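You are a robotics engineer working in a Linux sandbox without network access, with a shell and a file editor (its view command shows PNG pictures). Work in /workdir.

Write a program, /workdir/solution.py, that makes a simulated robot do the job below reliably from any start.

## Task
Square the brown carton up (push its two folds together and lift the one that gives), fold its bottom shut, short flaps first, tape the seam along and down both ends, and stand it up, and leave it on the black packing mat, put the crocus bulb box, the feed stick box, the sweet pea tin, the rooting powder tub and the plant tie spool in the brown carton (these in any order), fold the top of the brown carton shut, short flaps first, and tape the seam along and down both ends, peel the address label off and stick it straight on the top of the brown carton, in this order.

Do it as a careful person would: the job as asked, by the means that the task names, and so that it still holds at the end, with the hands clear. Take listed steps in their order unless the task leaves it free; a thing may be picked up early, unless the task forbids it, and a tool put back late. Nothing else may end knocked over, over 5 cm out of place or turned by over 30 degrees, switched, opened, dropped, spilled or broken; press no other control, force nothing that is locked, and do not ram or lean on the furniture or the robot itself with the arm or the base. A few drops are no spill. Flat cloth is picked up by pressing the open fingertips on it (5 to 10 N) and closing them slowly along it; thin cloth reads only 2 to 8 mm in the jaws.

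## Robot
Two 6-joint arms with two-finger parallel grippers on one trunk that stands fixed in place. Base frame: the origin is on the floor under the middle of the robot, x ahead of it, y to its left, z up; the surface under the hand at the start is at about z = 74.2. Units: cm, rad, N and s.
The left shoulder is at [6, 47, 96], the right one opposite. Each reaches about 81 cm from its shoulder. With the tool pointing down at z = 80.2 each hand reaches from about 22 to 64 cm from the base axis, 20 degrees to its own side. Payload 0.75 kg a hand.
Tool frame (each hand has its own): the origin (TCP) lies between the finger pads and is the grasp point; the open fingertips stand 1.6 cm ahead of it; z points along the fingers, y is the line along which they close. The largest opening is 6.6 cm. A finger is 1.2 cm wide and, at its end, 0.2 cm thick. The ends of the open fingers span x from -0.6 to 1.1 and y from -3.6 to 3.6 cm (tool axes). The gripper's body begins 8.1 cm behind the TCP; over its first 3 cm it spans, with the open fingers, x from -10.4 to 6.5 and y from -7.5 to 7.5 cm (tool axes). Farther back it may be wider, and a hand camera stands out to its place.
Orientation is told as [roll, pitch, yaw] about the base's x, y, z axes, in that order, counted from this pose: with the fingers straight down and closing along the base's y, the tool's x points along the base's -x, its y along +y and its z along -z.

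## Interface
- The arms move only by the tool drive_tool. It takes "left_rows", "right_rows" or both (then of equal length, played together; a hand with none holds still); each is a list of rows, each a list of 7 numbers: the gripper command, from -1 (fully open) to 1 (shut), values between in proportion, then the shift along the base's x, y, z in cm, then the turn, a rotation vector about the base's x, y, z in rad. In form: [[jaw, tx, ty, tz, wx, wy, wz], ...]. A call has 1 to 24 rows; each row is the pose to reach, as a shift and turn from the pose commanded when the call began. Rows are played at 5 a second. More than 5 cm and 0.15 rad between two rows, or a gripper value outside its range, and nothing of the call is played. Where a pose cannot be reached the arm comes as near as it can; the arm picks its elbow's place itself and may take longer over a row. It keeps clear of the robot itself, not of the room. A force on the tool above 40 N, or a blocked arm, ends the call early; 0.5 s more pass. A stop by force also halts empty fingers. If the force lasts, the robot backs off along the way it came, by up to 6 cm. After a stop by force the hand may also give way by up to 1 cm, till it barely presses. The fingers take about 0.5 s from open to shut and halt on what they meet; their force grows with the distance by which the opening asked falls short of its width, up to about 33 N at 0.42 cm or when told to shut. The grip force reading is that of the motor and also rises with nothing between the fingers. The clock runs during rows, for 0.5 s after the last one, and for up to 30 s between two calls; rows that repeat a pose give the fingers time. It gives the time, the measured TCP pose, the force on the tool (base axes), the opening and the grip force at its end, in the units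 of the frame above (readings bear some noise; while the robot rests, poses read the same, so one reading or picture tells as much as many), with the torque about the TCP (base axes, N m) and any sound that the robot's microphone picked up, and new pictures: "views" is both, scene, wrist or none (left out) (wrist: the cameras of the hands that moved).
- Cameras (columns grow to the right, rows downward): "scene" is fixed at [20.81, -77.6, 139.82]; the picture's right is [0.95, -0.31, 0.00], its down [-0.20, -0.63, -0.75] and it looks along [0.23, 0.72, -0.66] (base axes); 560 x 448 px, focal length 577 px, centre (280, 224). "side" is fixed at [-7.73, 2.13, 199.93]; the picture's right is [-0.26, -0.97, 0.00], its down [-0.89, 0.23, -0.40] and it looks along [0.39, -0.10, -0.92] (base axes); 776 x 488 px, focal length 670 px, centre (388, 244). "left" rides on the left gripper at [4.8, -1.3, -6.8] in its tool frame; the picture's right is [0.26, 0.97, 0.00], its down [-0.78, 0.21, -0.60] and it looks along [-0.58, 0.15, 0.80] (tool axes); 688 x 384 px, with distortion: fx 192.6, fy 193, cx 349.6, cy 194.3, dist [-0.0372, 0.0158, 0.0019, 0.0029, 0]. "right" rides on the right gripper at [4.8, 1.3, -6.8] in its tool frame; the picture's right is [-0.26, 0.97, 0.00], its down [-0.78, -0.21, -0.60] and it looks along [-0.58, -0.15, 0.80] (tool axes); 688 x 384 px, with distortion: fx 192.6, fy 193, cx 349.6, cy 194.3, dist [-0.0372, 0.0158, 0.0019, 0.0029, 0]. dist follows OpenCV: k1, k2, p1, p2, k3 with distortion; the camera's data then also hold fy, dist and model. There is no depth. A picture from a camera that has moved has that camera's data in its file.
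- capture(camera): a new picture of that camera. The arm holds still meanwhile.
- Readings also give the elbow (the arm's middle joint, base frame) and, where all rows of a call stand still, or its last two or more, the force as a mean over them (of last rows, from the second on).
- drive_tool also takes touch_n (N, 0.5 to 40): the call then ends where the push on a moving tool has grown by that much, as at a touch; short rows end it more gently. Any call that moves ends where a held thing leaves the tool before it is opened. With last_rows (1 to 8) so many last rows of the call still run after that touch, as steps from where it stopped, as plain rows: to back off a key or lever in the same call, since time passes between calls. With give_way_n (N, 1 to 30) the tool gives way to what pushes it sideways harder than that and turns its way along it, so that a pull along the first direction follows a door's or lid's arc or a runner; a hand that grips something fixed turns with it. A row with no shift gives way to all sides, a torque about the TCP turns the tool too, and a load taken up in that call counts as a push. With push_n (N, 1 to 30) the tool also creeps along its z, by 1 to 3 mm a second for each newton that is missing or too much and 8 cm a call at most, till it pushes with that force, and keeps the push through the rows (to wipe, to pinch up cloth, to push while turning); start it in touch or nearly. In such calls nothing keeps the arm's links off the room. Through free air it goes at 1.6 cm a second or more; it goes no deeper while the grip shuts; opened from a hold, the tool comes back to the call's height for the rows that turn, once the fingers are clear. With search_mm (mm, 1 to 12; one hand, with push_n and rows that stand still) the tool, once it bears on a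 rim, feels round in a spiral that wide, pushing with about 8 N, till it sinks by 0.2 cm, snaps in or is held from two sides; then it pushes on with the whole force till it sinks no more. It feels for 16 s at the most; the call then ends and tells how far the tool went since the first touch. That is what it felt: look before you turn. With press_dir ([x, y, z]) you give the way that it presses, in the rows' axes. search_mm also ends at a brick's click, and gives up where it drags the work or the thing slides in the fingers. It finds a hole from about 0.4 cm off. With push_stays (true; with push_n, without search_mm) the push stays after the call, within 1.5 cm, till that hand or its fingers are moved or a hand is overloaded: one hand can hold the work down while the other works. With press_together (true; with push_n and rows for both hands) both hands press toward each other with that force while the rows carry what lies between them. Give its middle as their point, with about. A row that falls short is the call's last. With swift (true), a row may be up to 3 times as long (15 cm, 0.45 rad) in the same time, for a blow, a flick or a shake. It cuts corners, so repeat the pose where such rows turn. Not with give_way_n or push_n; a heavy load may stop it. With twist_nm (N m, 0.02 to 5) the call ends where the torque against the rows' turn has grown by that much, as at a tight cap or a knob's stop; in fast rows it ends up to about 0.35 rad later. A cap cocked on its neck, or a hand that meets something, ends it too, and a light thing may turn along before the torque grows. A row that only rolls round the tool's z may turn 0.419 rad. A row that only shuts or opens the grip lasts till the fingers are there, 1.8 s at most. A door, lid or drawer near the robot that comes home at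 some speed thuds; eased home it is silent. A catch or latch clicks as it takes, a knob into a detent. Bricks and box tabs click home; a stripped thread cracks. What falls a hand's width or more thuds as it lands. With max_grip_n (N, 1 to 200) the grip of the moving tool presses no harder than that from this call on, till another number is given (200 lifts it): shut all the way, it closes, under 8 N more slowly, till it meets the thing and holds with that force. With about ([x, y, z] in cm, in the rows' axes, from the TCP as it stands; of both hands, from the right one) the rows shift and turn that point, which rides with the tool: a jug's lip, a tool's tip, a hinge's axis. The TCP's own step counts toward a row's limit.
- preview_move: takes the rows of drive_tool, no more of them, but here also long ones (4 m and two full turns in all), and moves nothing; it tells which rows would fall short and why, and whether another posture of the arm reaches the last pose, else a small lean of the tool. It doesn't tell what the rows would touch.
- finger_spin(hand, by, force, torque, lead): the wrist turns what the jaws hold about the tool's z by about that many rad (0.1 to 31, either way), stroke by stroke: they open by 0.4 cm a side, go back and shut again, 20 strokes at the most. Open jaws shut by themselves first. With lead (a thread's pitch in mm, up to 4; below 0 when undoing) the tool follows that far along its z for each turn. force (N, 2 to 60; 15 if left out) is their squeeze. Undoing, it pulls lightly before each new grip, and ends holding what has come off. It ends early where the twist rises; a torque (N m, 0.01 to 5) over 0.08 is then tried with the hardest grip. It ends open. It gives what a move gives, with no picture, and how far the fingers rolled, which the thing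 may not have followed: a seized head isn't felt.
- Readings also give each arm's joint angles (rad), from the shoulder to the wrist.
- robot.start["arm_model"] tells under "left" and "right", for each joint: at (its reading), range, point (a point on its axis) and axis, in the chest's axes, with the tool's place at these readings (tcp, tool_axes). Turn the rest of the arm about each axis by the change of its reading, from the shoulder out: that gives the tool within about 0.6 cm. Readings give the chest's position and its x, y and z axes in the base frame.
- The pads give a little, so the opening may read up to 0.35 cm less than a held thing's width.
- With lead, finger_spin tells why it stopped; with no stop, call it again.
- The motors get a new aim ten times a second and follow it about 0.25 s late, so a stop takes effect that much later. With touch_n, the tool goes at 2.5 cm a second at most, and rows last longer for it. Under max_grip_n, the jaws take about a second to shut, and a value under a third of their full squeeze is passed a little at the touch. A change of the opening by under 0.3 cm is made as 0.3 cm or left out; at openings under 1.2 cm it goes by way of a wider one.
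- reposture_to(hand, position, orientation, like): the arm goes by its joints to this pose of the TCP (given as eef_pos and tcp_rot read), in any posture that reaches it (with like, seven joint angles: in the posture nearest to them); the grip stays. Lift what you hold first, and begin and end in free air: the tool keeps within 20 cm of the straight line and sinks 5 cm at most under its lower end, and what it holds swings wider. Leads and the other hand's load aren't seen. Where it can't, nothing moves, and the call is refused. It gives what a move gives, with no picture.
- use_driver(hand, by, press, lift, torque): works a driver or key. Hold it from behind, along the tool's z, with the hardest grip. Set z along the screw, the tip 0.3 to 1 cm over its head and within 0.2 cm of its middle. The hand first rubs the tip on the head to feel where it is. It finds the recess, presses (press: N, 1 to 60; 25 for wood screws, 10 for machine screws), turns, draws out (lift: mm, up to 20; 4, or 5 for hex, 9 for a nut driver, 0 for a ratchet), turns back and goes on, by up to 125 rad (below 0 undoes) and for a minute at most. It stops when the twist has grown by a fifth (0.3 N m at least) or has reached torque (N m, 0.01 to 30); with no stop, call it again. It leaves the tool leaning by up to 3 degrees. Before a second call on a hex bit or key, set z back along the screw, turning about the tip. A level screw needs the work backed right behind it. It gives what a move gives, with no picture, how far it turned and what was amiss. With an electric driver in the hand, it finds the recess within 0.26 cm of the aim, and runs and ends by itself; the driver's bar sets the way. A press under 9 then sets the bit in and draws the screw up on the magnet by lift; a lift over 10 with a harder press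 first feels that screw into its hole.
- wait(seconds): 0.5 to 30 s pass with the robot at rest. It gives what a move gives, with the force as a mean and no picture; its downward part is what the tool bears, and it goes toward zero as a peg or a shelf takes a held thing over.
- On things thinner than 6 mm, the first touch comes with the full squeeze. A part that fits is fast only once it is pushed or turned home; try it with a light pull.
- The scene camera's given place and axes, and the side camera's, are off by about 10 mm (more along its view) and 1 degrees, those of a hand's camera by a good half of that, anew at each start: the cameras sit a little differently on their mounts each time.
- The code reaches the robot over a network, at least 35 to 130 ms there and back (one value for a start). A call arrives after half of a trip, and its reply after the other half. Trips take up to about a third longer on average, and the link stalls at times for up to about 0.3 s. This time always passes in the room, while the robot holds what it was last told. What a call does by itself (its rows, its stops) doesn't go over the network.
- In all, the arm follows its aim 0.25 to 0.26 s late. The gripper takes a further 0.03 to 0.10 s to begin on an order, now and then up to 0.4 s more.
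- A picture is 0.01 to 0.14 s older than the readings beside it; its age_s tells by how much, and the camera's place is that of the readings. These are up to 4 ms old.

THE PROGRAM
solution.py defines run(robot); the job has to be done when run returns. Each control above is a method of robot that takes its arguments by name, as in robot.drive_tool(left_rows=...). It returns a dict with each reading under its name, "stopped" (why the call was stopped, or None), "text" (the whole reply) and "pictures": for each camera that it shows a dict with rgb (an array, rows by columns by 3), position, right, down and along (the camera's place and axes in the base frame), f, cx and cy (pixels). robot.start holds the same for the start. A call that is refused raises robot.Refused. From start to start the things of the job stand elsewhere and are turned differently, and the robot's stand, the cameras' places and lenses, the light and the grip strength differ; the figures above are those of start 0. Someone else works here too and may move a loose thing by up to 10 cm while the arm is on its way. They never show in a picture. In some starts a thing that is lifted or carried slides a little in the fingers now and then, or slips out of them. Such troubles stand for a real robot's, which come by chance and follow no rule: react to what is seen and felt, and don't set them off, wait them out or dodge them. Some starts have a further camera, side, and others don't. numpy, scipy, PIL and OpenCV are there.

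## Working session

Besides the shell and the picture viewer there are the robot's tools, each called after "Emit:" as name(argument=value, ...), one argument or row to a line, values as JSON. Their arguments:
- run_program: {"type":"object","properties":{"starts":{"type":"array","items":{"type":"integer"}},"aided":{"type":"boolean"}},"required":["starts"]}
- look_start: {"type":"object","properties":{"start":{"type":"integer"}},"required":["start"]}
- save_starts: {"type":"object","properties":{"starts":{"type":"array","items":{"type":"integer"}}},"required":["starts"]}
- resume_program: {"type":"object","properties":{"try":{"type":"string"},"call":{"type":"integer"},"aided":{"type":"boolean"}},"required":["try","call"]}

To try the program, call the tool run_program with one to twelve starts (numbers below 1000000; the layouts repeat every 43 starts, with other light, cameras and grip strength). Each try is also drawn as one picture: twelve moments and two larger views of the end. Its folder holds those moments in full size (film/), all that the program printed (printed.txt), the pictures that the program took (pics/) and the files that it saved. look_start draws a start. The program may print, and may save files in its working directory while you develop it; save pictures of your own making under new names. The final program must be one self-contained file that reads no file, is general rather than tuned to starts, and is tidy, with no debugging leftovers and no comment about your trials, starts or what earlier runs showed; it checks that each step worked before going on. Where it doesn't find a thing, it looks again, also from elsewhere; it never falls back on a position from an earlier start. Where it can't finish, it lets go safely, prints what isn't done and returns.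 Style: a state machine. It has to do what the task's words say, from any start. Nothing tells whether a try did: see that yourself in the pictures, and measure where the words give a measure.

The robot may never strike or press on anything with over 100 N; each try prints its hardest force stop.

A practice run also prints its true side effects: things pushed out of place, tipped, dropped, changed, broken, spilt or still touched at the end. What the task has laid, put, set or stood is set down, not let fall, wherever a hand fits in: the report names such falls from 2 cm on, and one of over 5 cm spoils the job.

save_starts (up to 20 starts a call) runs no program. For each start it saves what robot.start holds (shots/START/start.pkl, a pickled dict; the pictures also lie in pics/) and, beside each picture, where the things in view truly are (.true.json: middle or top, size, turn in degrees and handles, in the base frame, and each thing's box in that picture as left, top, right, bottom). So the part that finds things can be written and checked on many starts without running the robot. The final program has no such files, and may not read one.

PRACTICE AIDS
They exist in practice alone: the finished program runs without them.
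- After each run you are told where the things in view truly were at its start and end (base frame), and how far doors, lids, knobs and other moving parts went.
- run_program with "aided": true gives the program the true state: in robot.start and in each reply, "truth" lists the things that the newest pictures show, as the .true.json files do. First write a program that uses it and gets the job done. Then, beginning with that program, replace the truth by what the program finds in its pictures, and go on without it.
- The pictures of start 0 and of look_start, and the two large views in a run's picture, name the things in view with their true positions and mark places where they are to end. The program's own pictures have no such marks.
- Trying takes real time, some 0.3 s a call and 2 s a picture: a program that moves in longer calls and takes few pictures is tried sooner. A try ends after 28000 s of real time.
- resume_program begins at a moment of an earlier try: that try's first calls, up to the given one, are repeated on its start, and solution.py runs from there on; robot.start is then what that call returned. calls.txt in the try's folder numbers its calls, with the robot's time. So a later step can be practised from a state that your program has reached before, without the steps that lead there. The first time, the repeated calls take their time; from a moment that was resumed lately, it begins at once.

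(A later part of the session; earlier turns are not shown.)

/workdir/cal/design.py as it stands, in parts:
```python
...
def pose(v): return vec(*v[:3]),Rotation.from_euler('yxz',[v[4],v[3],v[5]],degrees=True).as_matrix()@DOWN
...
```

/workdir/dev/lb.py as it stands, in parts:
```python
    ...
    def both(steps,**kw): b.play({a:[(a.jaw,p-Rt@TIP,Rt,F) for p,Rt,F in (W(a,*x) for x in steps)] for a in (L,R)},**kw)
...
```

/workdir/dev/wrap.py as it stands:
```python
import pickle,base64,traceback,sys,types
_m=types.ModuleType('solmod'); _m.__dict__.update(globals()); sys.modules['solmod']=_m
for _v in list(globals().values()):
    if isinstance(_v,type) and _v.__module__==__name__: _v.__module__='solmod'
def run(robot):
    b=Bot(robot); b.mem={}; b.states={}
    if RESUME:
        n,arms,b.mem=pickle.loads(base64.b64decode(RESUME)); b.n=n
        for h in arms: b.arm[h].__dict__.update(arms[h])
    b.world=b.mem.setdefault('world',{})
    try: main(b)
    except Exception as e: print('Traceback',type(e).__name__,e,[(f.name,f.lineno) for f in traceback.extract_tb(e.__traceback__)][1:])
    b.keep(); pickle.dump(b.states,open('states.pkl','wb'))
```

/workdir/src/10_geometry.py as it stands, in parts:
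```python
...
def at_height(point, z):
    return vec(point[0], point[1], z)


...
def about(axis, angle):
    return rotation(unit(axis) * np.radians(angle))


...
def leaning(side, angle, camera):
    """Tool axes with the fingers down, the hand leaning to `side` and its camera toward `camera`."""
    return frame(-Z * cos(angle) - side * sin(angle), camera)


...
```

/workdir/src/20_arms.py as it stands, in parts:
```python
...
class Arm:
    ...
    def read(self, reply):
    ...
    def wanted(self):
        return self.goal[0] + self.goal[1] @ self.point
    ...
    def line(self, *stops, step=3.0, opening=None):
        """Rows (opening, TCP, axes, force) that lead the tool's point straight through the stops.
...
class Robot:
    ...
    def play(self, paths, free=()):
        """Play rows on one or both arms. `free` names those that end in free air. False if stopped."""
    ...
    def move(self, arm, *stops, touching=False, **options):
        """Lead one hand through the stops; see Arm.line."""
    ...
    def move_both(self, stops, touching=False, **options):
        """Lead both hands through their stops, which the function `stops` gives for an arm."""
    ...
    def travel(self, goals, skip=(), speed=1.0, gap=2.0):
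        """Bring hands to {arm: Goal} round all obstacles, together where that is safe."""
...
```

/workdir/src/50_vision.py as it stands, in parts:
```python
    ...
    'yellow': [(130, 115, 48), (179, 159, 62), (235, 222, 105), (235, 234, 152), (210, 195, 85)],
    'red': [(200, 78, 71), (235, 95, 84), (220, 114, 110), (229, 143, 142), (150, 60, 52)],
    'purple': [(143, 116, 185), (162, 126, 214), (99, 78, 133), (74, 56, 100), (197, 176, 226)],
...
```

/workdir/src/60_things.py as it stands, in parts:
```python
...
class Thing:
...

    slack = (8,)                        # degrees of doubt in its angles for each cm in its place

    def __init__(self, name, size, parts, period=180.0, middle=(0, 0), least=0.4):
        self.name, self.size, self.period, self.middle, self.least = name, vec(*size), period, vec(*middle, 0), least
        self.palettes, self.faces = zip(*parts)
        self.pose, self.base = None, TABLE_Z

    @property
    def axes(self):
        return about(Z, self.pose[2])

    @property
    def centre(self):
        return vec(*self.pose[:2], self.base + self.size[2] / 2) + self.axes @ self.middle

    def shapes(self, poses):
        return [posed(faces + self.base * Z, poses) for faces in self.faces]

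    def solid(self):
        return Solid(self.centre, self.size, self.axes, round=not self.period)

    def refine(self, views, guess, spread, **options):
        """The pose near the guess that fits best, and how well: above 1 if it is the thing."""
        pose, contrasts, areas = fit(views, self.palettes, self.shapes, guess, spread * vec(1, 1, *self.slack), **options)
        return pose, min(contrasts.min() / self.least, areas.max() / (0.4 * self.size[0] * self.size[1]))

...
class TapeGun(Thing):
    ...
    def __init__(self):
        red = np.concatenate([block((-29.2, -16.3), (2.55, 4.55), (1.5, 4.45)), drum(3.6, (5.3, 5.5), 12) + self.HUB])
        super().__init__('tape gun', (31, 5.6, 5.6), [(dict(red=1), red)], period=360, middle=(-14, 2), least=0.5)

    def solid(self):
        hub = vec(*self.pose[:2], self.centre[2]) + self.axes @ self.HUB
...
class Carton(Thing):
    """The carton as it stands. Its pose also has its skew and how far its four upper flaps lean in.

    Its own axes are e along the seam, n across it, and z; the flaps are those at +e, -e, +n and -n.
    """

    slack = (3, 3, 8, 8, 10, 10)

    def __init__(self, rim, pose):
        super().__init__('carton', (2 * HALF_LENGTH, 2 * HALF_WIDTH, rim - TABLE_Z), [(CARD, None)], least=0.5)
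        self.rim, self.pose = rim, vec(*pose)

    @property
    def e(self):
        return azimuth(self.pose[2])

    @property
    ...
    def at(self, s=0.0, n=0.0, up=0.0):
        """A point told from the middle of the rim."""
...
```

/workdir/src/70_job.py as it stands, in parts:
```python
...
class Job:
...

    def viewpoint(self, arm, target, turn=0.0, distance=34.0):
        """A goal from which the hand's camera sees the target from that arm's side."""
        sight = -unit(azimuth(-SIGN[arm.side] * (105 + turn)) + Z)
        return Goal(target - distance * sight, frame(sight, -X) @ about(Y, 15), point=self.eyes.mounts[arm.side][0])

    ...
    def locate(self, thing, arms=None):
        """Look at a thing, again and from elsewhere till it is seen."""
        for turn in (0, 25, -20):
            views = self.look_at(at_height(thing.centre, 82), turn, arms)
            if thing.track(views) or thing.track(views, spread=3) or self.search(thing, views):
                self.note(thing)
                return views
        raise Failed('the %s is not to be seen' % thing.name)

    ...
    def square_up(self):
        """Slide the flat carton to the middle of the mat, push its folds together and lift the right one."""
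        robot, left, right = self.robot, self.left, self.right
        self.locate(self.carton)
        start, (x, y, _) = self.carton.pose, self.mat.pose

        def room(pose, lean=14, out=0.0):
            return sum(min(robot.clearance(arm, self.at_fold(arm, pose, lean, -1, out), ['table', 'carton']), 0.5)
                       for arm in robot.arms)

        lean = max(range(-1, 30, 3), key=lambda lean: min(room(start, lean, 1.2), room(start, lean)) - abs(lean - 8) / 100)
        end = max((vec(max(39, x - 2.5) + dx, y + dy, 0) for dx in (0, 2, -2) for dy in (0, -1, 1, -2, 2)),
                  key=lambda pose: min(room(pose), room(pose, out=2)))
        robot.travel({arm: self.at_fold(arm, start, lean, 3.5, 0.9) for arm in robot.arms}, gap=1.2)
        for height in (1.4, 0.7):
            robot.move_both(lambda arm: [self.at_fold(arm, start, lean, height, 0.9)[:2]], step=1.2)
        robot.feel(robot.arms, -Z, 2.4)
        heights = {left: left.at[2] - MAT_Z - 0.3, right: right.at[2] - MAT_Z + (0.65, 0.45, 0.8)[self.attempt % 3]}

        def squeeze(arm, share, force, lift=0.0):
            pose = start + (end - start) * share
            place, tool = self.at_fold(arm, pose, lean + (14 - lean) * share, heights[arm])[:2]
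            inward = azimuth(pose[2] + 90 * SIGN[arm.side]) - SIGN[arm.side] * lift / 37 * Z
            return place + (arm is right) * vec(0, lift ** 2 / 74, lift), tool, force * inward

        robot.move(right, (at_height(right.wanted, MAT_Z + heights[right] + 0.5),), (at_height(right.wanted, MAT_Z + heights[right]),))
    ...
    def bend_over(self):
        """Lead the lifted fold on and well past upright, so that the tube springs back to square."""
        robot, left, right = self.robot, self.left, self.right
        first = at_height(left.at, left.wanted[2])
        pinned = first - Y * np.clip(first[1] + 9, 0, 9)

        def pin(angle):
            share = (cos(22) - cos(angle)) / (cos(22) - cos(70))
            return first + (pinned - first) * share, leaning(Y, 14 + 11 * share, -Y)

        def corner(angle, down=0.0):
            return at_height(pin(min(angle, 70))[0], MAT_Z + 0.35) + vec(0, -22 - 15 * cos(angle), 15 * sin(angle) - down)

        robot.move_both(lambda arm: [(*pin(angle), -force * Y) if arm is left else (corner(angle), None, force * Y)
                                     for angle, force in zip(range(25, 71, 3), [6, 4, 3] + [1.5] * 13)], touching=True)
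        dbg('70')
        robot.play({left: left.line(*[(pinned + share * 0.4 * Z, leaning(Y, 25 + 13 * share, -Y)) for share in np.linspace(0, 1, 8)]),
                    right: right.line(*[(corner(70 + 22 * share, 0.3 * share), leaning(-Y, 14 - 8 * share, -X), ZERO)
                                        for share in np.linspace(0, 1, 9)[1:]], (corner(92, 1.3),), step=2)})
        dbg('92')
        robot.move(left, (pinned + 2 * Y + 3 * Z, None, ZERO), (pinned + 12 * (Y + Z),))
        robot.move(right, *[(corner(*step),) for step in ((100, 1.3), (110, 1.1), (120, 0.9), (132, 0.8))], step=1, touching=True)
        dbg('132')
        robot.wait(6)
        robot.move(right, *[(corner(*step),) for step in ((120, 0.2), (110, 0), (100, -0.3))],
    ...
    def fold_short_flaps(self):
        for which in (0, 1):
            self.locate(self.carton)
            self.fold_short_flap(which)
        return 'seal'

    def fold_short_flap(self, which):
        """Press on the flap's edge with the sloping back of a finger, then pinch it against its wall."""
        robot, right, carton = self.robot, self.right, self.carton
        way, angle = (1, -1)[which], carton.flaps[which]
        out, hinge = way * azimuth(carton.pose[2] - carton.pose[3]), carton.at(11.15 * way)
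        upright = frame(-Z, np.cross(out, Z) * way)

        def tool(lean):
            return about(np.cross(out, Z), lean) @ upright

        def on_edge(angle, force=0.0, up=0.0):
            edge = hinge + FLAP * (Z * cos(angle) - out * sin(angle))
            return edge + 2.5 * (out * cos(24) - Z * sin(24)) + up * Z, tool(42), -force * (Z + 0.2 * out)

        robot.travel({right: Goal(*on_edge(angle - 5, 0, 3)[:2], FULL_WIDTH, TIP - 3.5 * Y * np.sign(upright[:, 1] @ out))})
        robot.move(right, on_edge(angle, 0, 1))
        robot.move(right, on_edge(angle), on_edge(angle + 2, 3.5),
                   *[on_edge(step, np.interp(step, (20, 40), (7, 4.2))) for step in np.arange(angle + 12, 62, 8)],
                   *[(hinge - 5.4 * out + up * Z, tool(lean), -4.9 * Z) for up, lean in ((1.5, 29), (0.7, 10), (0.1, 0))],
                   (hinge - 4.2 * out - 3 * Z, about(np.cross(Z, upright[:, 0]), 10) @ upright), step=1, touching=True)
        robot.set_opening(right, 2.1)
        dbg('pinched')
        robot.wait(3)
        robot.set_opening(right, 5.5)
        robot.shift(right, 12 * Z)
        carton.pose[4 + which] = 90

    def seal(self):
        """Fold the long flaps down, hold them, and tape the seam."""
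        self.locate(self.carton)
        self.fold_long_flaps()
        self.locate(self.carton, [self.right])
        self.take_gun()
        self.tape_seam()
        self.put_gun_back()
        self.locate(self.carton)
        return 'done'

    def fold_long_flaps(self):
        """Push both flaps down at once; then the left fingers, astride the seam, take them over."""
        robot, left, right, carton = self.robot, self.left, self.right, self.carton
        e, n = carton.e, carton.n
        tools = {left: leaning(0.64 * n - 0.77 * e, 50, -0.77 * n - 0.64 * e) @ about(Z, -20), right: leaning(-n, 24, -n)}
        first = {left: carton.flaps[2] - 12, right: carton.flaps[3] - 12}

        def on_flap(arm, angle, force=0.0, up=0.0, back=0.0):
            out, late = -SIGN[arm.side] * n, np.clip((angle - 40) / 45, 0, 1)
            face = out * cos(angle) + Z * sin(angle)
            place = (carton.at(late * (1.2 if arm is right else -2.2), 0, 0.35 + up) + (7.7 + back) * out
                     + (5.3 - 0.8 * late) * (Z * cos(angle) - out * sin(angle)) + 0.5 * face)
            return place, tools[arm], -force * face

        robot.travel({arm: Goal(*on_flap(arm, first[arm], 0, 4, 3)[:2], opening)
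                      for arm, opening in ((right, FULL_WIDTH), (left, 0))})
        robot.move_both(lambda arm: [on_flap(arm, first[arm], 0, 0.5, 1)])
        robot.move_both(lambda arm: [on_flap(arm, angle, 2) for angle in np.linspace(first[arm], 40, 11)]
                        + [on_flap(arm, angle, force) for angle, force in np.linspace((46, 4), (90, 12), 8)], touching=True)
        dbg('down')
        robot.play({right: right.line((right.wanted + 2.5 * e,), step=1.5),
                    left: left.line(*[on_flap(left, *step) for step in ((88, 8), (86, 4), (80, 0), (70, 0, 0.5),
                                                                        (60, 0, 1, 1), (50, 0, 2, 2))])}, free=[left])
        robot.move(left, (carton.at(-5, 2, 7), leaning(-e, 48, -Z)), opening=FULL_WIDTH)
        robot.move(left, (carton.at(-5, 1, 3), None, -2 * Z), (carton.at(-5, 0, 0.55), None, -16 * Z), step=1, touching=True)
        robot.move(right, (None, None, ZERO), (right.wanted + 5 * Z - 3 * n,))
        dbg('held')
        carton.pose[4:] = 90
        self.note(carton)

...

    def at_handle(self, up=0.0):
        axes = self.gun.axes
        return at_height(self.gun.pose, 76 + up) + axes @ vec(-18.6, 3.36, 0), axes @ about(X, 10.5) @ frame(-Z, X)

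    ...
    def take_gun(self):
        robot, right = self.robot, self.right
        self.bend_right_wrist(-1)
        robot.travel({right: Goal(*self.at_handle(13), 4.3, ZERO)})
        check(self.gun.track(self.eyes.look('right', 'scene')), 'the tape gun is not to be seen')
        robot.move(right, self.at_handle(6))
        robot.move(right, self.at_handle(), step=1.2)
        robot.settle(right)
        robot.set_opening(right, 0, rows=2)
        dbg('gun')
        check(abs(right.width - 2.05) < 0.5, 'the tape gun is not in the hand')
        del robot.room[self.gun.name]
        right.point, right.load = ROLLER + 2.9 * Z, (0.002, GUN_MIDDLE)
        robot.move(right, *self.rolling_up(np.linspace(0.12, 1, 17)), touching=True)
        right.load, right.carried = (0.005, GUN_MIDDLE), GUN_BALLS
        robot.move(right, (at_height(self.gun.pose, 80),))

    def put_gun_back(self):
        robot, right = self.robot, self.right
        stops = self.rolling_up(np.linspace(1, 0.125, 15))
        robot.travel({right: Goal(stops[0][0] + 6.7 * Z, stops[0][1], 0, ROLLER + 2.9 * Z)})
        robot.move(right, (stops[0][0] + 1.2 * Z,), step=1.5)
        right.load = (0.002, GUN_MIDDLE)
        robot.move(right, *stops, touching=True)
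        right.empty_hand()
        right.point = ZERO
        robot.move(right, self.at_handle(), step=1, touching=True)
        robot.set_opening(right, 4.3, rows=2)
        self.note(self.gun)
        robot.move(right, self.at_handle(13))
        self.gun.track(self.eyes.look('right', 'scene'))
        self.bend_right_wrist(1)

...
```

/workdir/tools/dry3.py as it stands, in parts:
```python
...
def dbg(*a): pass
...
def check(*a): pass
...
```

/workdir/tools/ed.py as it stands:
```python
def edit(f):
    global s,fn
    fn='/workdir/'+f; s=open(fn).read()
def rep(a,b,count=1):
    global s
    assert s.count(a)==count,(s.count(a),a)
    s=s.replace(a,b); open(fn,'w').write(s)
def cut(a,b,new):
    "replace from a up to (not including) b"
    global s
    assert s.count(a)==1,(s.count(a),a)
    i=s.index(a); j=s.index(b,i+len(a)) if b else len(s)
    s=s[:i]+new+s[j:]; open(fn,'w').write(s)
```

View /workdir/tmp/a.png

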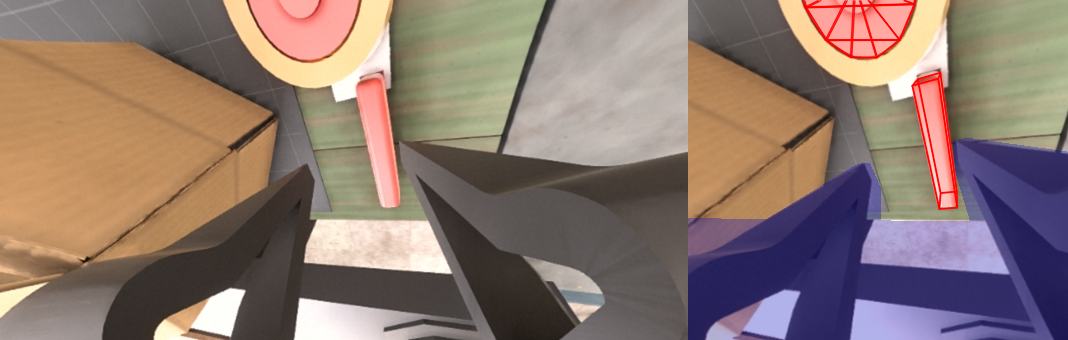

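```bash
cd /workdir && cat > /tmp/e.py <<'EOF'
exec(open('/workdir/tools/ed.py').read())
edit('src/50_vision.py')
rep("(229, 143, 142), (150, 60, 52)],","(229, 143, 142), (150, 60, 52), (255, 160, 155)],")
edit('src/60_things.py')
rep("        self.pose, self.base = None, TABLE_Z\n","        self.pose, self.base, self.least_area = None, TABLE_Z, 0.4 * size[0] * size[1]\n")
rep("areas.max() / (0.4 * self.size[0] * self.size[1]))","areas.max() / self.least_area)")
rep("period=360, middle=(-14, 2), least=0.5)\n","period=360, middle=(-14, 2), least=0.5)\n        self.least_area = 35\n")
rep('''    slack = (3, 3, 8, 8, 10, 10)

''','')
rep('''    @property
    def flaps(self):
        return self.pose[4:]
''','''    @property
    def flaps(self):
        return self.pose[4:]

    @property
    def slack(self):
        return (3, 3, *np.where(self.flaps == 90, 0, 10))
''')
edit('src/70_job.py')
rep("heights = {left: left.at[2] - MAT_Z - 0.3,","heights = {left: left.at[2] - MAT_Z - 0.1,")
rep("return place + (arm is right) * vec(0, lift ** 2 / 74, lift), tool, force * inward","return place + (vec(0, lift ** 2 / 74, lift) if arm is right else -0.04 * lift * Z), tool, force * inward")
rep("first = at_height(left.at, left.wanted[2])","first = at_height(left.at, left.wanted[2] + 0.35)")
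rep("return first + (pinned - first) * share, leaning","return first + (pinned - first + 0.25 * Z) * share, leaning")
rep("(pinned + share * 0.4 * Z, leaning","(pinned + (0.25 + share * 0.4) * Z, leaning")
rep("def viewpoint(self, arm, target, turn=0.0, distance=34.0):","def viewpoint(self, arm, target, turn=0.0, distance=35.0):")
rep("at_height(thing.centre, 82), turn, arms)","at_height(thing.centre, max(82, thing.base + thing.size[2] - 4)), turn, arms)")
cut("        for which in (0, 1):","    def fold_short_flap(self, which)",'''        carton = self.carton
        self.locate(carton)
        for which in (0, 1):
            if carton.flaps[which] < 90:
                self.fold_short_flap(which)
                carton.flaps[which] = 45
                self.locate(carton)
                check(carton.flaps[which] > 40, 'a short flap still stands')
                carton.flaps[which] = 90
        return 'seal'

''')
rep("        carton.pose[4 + which] = 90\n","")
rep('''        self.locate(self.carton)
        self.fold_long_flaps()''','''        self.fold_long_flaps()''')
cut('''        """Push both flaps down at once;''','''        robot.play({right: right.line((right.wanted + 2.5 * e,)''','''        """Push the flaps down in turn, the other hand steadying the carton; then the left one holds both."""
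        robot, left, right, carton = self.robot, self.left, self.right, self.carton
        e, n = carton.e, carton.n
        tools = {left: leaning(0.64 * n - 0.77 * e, 50, -0.77 * n - 0.64 * e) @ about(Z, -20), right: leaning(-n, 24, -n)}
        first = {left: carton.flaps[2], right: carton.flaps[3]}

        def on_flap(arm, angle, force=0.0, up=0.0, back=0.0, lever=5.3):
            out, late = -SIGN[arm.side] * n, np.clip((angle - 40) / 45, 0, 1)
            face = out * cos(angle) + Z * sin(angle)
            place = (carton.at(late * (1.2 if arm is right else -2.2), 0, 0.35 + up) + (7.7 + back) * out
                     + (lever - 0.8 * late) * (Z * cos(angle) - out * sin(angle)) + 0.5 * face)
            return place, tools[arm], -force * face

        def pushing(arm):
            return [on_flap(arm, angle, np.interp(angle, (40, 90), (2, 12)))
                    for angle in np.linspace(max(first[arm], 0), 90, 13)]

        robot.travel({arm: Goal(*on_flap(arm, first[arm] - 10, 0, 3, 3)[:2], opening)
                      for arm, opening in ((right, FULL_WIDTH), (left, 0))})
        levers = {left: 2.8, right: 5.3}
        robot.move_both(lambda arm: [on_flap(arm, first[arm] - 10, 0, 0, 1.5, levers[arm])])
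        robot.move_both(lambda arm: [on_flap(arm, angle, 0, 0, 0, levers[arm])
                                     for angle in np.linspace(first[arm] - 10, max(first[arm], 0), 6)], touching=True)
        robot.move(right, *pushing(right), touching=True)
        dbg('right down')
        robot.move(left, on_flap(left, max(first[left], 0), 0, 0, 1, 4), *pushing(left), touching=True)
        dbg('down')
''')
rep("Goal(*self.at_handle(13), 4.3, ZERO)})","Goal(*self.at_handle(13, 4), 4.3, ZERO)})")
rep("robot.move(right, self.at_handle(13))","robot.move(right, self.at_handle(6), self.at_handle(13, 4))")
rep("def at_handle(self, up=0.0):","def at_handle(self, up=0.0, ahead=0.0):")
rep("axes @ vec(-18.6, 3.36, 0)","axes @ vec(ahead - 18.6, 3.36, 0)")
EOF
python3 /tmp/e.py; python3 tools/dry3.py gap=0.0 2>&1 | sed 's/square_up\[[^]]*\]//' | awk 'NF>1' | tail -40; ./mk FLAPS=bottom
```

```text
0 seal[l:planter -0.7] 
4  seal[l:planter -0.0] 
6 seal[l:planter -0.7] 
10  seal[l:planter -0.0] 
19  seal[l:planter -0.7] 
35  seal[l:planter -0.0] 
```

```bash
cd /workdir; wc -l src/*; cat mk; cat dev2/wrap.py
```

```text
  167 src/10_geometry.py
  257 src/20_arms.py
  132 src/30_routes.py
  228 src/40_cameras.py
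  171 src/50_vision.py
  174 src/60_things.py
  383 src/70_job.py
 1512 total
#!/usr/bin/env python3
# mk [-r RUN[,RUN] STATE[:k]|CALL] [NAME=value ...] [files...]
import sys,pickle,os,py_compile,glob
os.chdir('/workdir'); a=sys.argv[1:]; res={}
if a and a[0]=='-r':
    for run in sorted(r for p in a[1].split(',') for r in glob.glob('runs/%s*'%p)):
        if not os.path.exists(run+'/states.pkl'): continue
        S=pickle.load(open(run+'/states.pkl','rb')); name,_,k=a[2].partition(':')
        hits=[n for n,v in S.items() if v[0]==name or str(n)==name]
        if len(hits)>int(k or 0): n=hits[int(k or 0)]; res[S[n][1]]=S[n][2]; print(run[5:],n,end='; ')
    a=a[3:]
opt=dict(STOP=None,FIRST=None,SIDE=False,QUIET=False,DUMP=False,ARMS='lr',FLAPS='')
for x in a:
    if '=' in x: k,v=x.split('=',1); opt[k]=int(v) if v.isdigit() else v
src=''.join(open(f).read() for f in sorted(glob.glob('src/*.py'))+[x for x in a if '=' not in x])
src+='\n'+''.join('%s=%r\n'%kv for kv in opt.items())+'RESUME=%r\n'%res+open('dev2/wrap.py').read()
open('solution.py','w').write(src); py_compile.compile('solution.py',doraise=True)

# ======== development wrapper
import pickle,base64,traceback,sys,types,zlib,time
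np.set_printoptions(suppress=True,linewidth=220,precision=1)
_m=types.ModuleType('solmod'); sys.modules['solmod']=_m
class Link:
    def __init__(s,r,n=0):
        s.r=r; s.n=n; s.start=dict(r.start); s.Refused=r.Refused; s.truth=r.start.get('truth') or []; s.clock=r.start['clock']; s.last=r.start; s.known={}
        if not SIDE and 'pictures' in s.start: s.start['pictures']={k:v for k,v in s.start['pictures'].items() if k!='side'}
    def __getattr__(s,name):
        if name.startswith('__'): raise AttributeError(name)
        def f(**kw):
            rep=getattr(s.r,name)(**kw); s.n+=1; s.clock=rep.get('clock',s.clock)
            if 'left_eef_pos' in rep: s.last=rep
            s.truth=rep.get('truth') or s.truth
            if rep.get('stopped'): print('  #%d STOP'%s.n,str(rep['stopped'])[:110])
            for k in rep:
                if 'out of reach' in k: print('  #%d REACH'%s.n,k[:5],str(rep[k])[:150])
            if rep.get('heard') and 'rip' not in str(rep['heard']): print('  #%d heard'%s.n,str(rep['heard'])[:80])
            return rep
        return f
    def __reduce__(s): return (int,())
def T(name):
    for t in LINK.truth:
        if t['name']==name: return t
def carton_truth():
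    o=[]
    for t in LINK.truth:
        n=t['name']
        if n=='brown carton': o.append('_%s y%.0f t%.0f'%(vec(*t['centre']),t['yaw'],t['tilt']))
        elif 'now' in t and (not FLAPS or 'wall' in n or FLAPS in n): o.append('%s%d'%(''.join(w[0] for w in n.split()[2:]),t['now']))
    return ' '.join(sorted(o))
def dbg(tag='',*cams):
    for c in cams: LINK.capture(camera=c)
    if QUIET: return
    print('#%d'%LINK.n,tag,*['%s%s F%s w%.1f'%(a.side[0],a.at-a.wanted,np.round(LINK.last[a.side+'_contact_force']).astype(int),a.width) for a in JOB.robot.arms if a.side[0] in ARMS],carton_truth())
def gun_dbg(carton,cam='scene'):
    if QUIET: return
    LINK.capture(camera=cam); R=JOB.right; e,n,c=carton.e,carton.n,carton.at(); d=R.at-c; g=T('red tape gun'); tr=''
    if g:
        v=vec(*g['handles'][0])-g['centre']; th=np.degrees(np.arctan2(-v@e,v[2]))-10.2; p=g['centre']+gun_tool(carton.pose[2],th)@vec(14.15,5.05,0)-c; tr=vec(p@e,p@n,p[2],th)
    print('#%d'%LINK.n,vec(d@e,d@n,d[2]),'true',tr,'F',np.round(np.array(LINK.last['right_contact_force'])@carton.axes).astype(int),'w%.2f'%R.width,true_carton(carton))
def true_carton(carton):
    t=T('brown carton')
    if not t: return ''
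    e=azimuth(t['yaw']); c=vec(*t['centre'])-7.67*np.cross(Z,e)*(1 if carton.rim<90 else -1); d=c-carton.at()
    return 'carton off %s'%vec(d@carton.e,d@carton.n,wrap(t['yaw']-carton.pose[2],180))
def overlay(views,shapes,name):
    ims=[]
    for v in views:
        im=v.rgb[:,:,::-1].copy(); im[~v.open]=im[~v.open]*0.7+np.array([60,0,0]); pts=[]
        for faces in shapes:
            for P in faces[0]:
                for a,b in zip(P,np.roll(P,1,0)):
                    L=a+(b-a)*np.linspace(0,1,8)[:,None]; L=L[v.homogeneous(L)[:,2]>1]
                    if len(L)>1:
                        uv=v.pixels(L); uv=uv[np.abs(uv).max(1)<3000]; pts.append(uv)
                        if len(uv)>1: cv2.polylines(im,[(uv*16).astype(np.int32)],False,(0,0,255),1,cv2.LINE_AA,4)
        c=np.median(np.vstack(pts),0) if pts else np.array([300,200]); x=int(np.clip(c[0]-190,0,im.shape[1]-380)); y=int(np.clip(c[1]-170,0,im.shape[0]-340))
        ims.append(im[y:y+340,x:x+380])
    cv2.imwrite(name,np.hstack(ims))
_track=Thing.track
def track(s,views,guess=None,spread=1.0,**k):
    g=vec(*(s.pose if guess is None else guess)); _r=s.refine; Q=[]
    def refine(*a,**kw): Q.append(_r(*a,**kw)); return Q[-1]
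    s.refine=refine
    try: ok=_track(s,views,guess,spread,**k)
    finally: del s.refine
    if STATE!='survey':
        p,q=Q[-1]; print('#%d see %s'%(LINK.n,s.name),p,'q%.1f'%q,'moved %.1f'%norm((p-g)[:2]),(true_carton(s) if hasattr(s,'rim') else '')+carton_truth() if s.name=='carton' else T(s.name) and (T(s.name)['centre'],T(s.name).get('yaw'),T(s.name).get('tilt')))
        overlay(views,s.shapes(p[None]),'fit%03d_%s.png'%(LINK.n,s.name.split()[0]))
        if DUMP:
            for v in views: v.colours=None
            pickle.dump((views,s,g,p,LINK.truth),open('fit%03d.pkl'%LINK.n,'wb'))
    return ok
Thing.track=track
_m.__dict__.update(globals())
for _v in list(globals().values()):
    if isinstance(_v,type) and _v.__module__==__name__: _v.__module__='solmod'
def key_of(rep): return tuple(np.round([rep['clock'],*rep['left_eef_pos'],*rep['right_eef_pos']],1))
def run(robot):
    global LINK,JOB,STATE
    states={}; LINK=Link(robot); STATE='survey'; t0=time.time()
    if robot.start['clock']>0.5:
        key=min(RESUME,key=lambda k:sum(abs(a-b)*w for a,b,w in zip(k,key_of(robot.start),[0.1]+[1]*6)))
        LINK.n,STATE,JOB=pickle.loads(zlib.decompress(base64.b64decode(RESUME[key]))); JOB.robot.link=LINK; STATE=FIRST or STATE
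    else: JOB=Job(LINK)
    try:
        while True:
            states[LINK.n]=(STATE,key_of(dict(LINK.last,clock=LINK.clock)),base64.b64encode(zlib.compress(pickle.dumps((LINK.n,STATE,JOB)))).decode())
            if STATE=='done' or (STATE==STOP and len(states)>1): break
            print('== #%d t%.0f'%(LINK.n,LINK.clock),STATE)
            STATE=globals()[STATE](JOB) if STATE.startswith('x_') else JOB.step(STATE) if hasattr(JOB,'step') else getattr(JOB,STATE)()
    except Exception as e: print('Traceback',type(e).__name__,e,[(f.name,f.lineno) for f in traceback.extract_tb(e.__traceback__)][1:])
    print('end #%d t%.0f real %.0f'%(LINK.n,LINK.clock,time.time()-t0)); pickle.dump(states,open('states.pkl','wb'))
```

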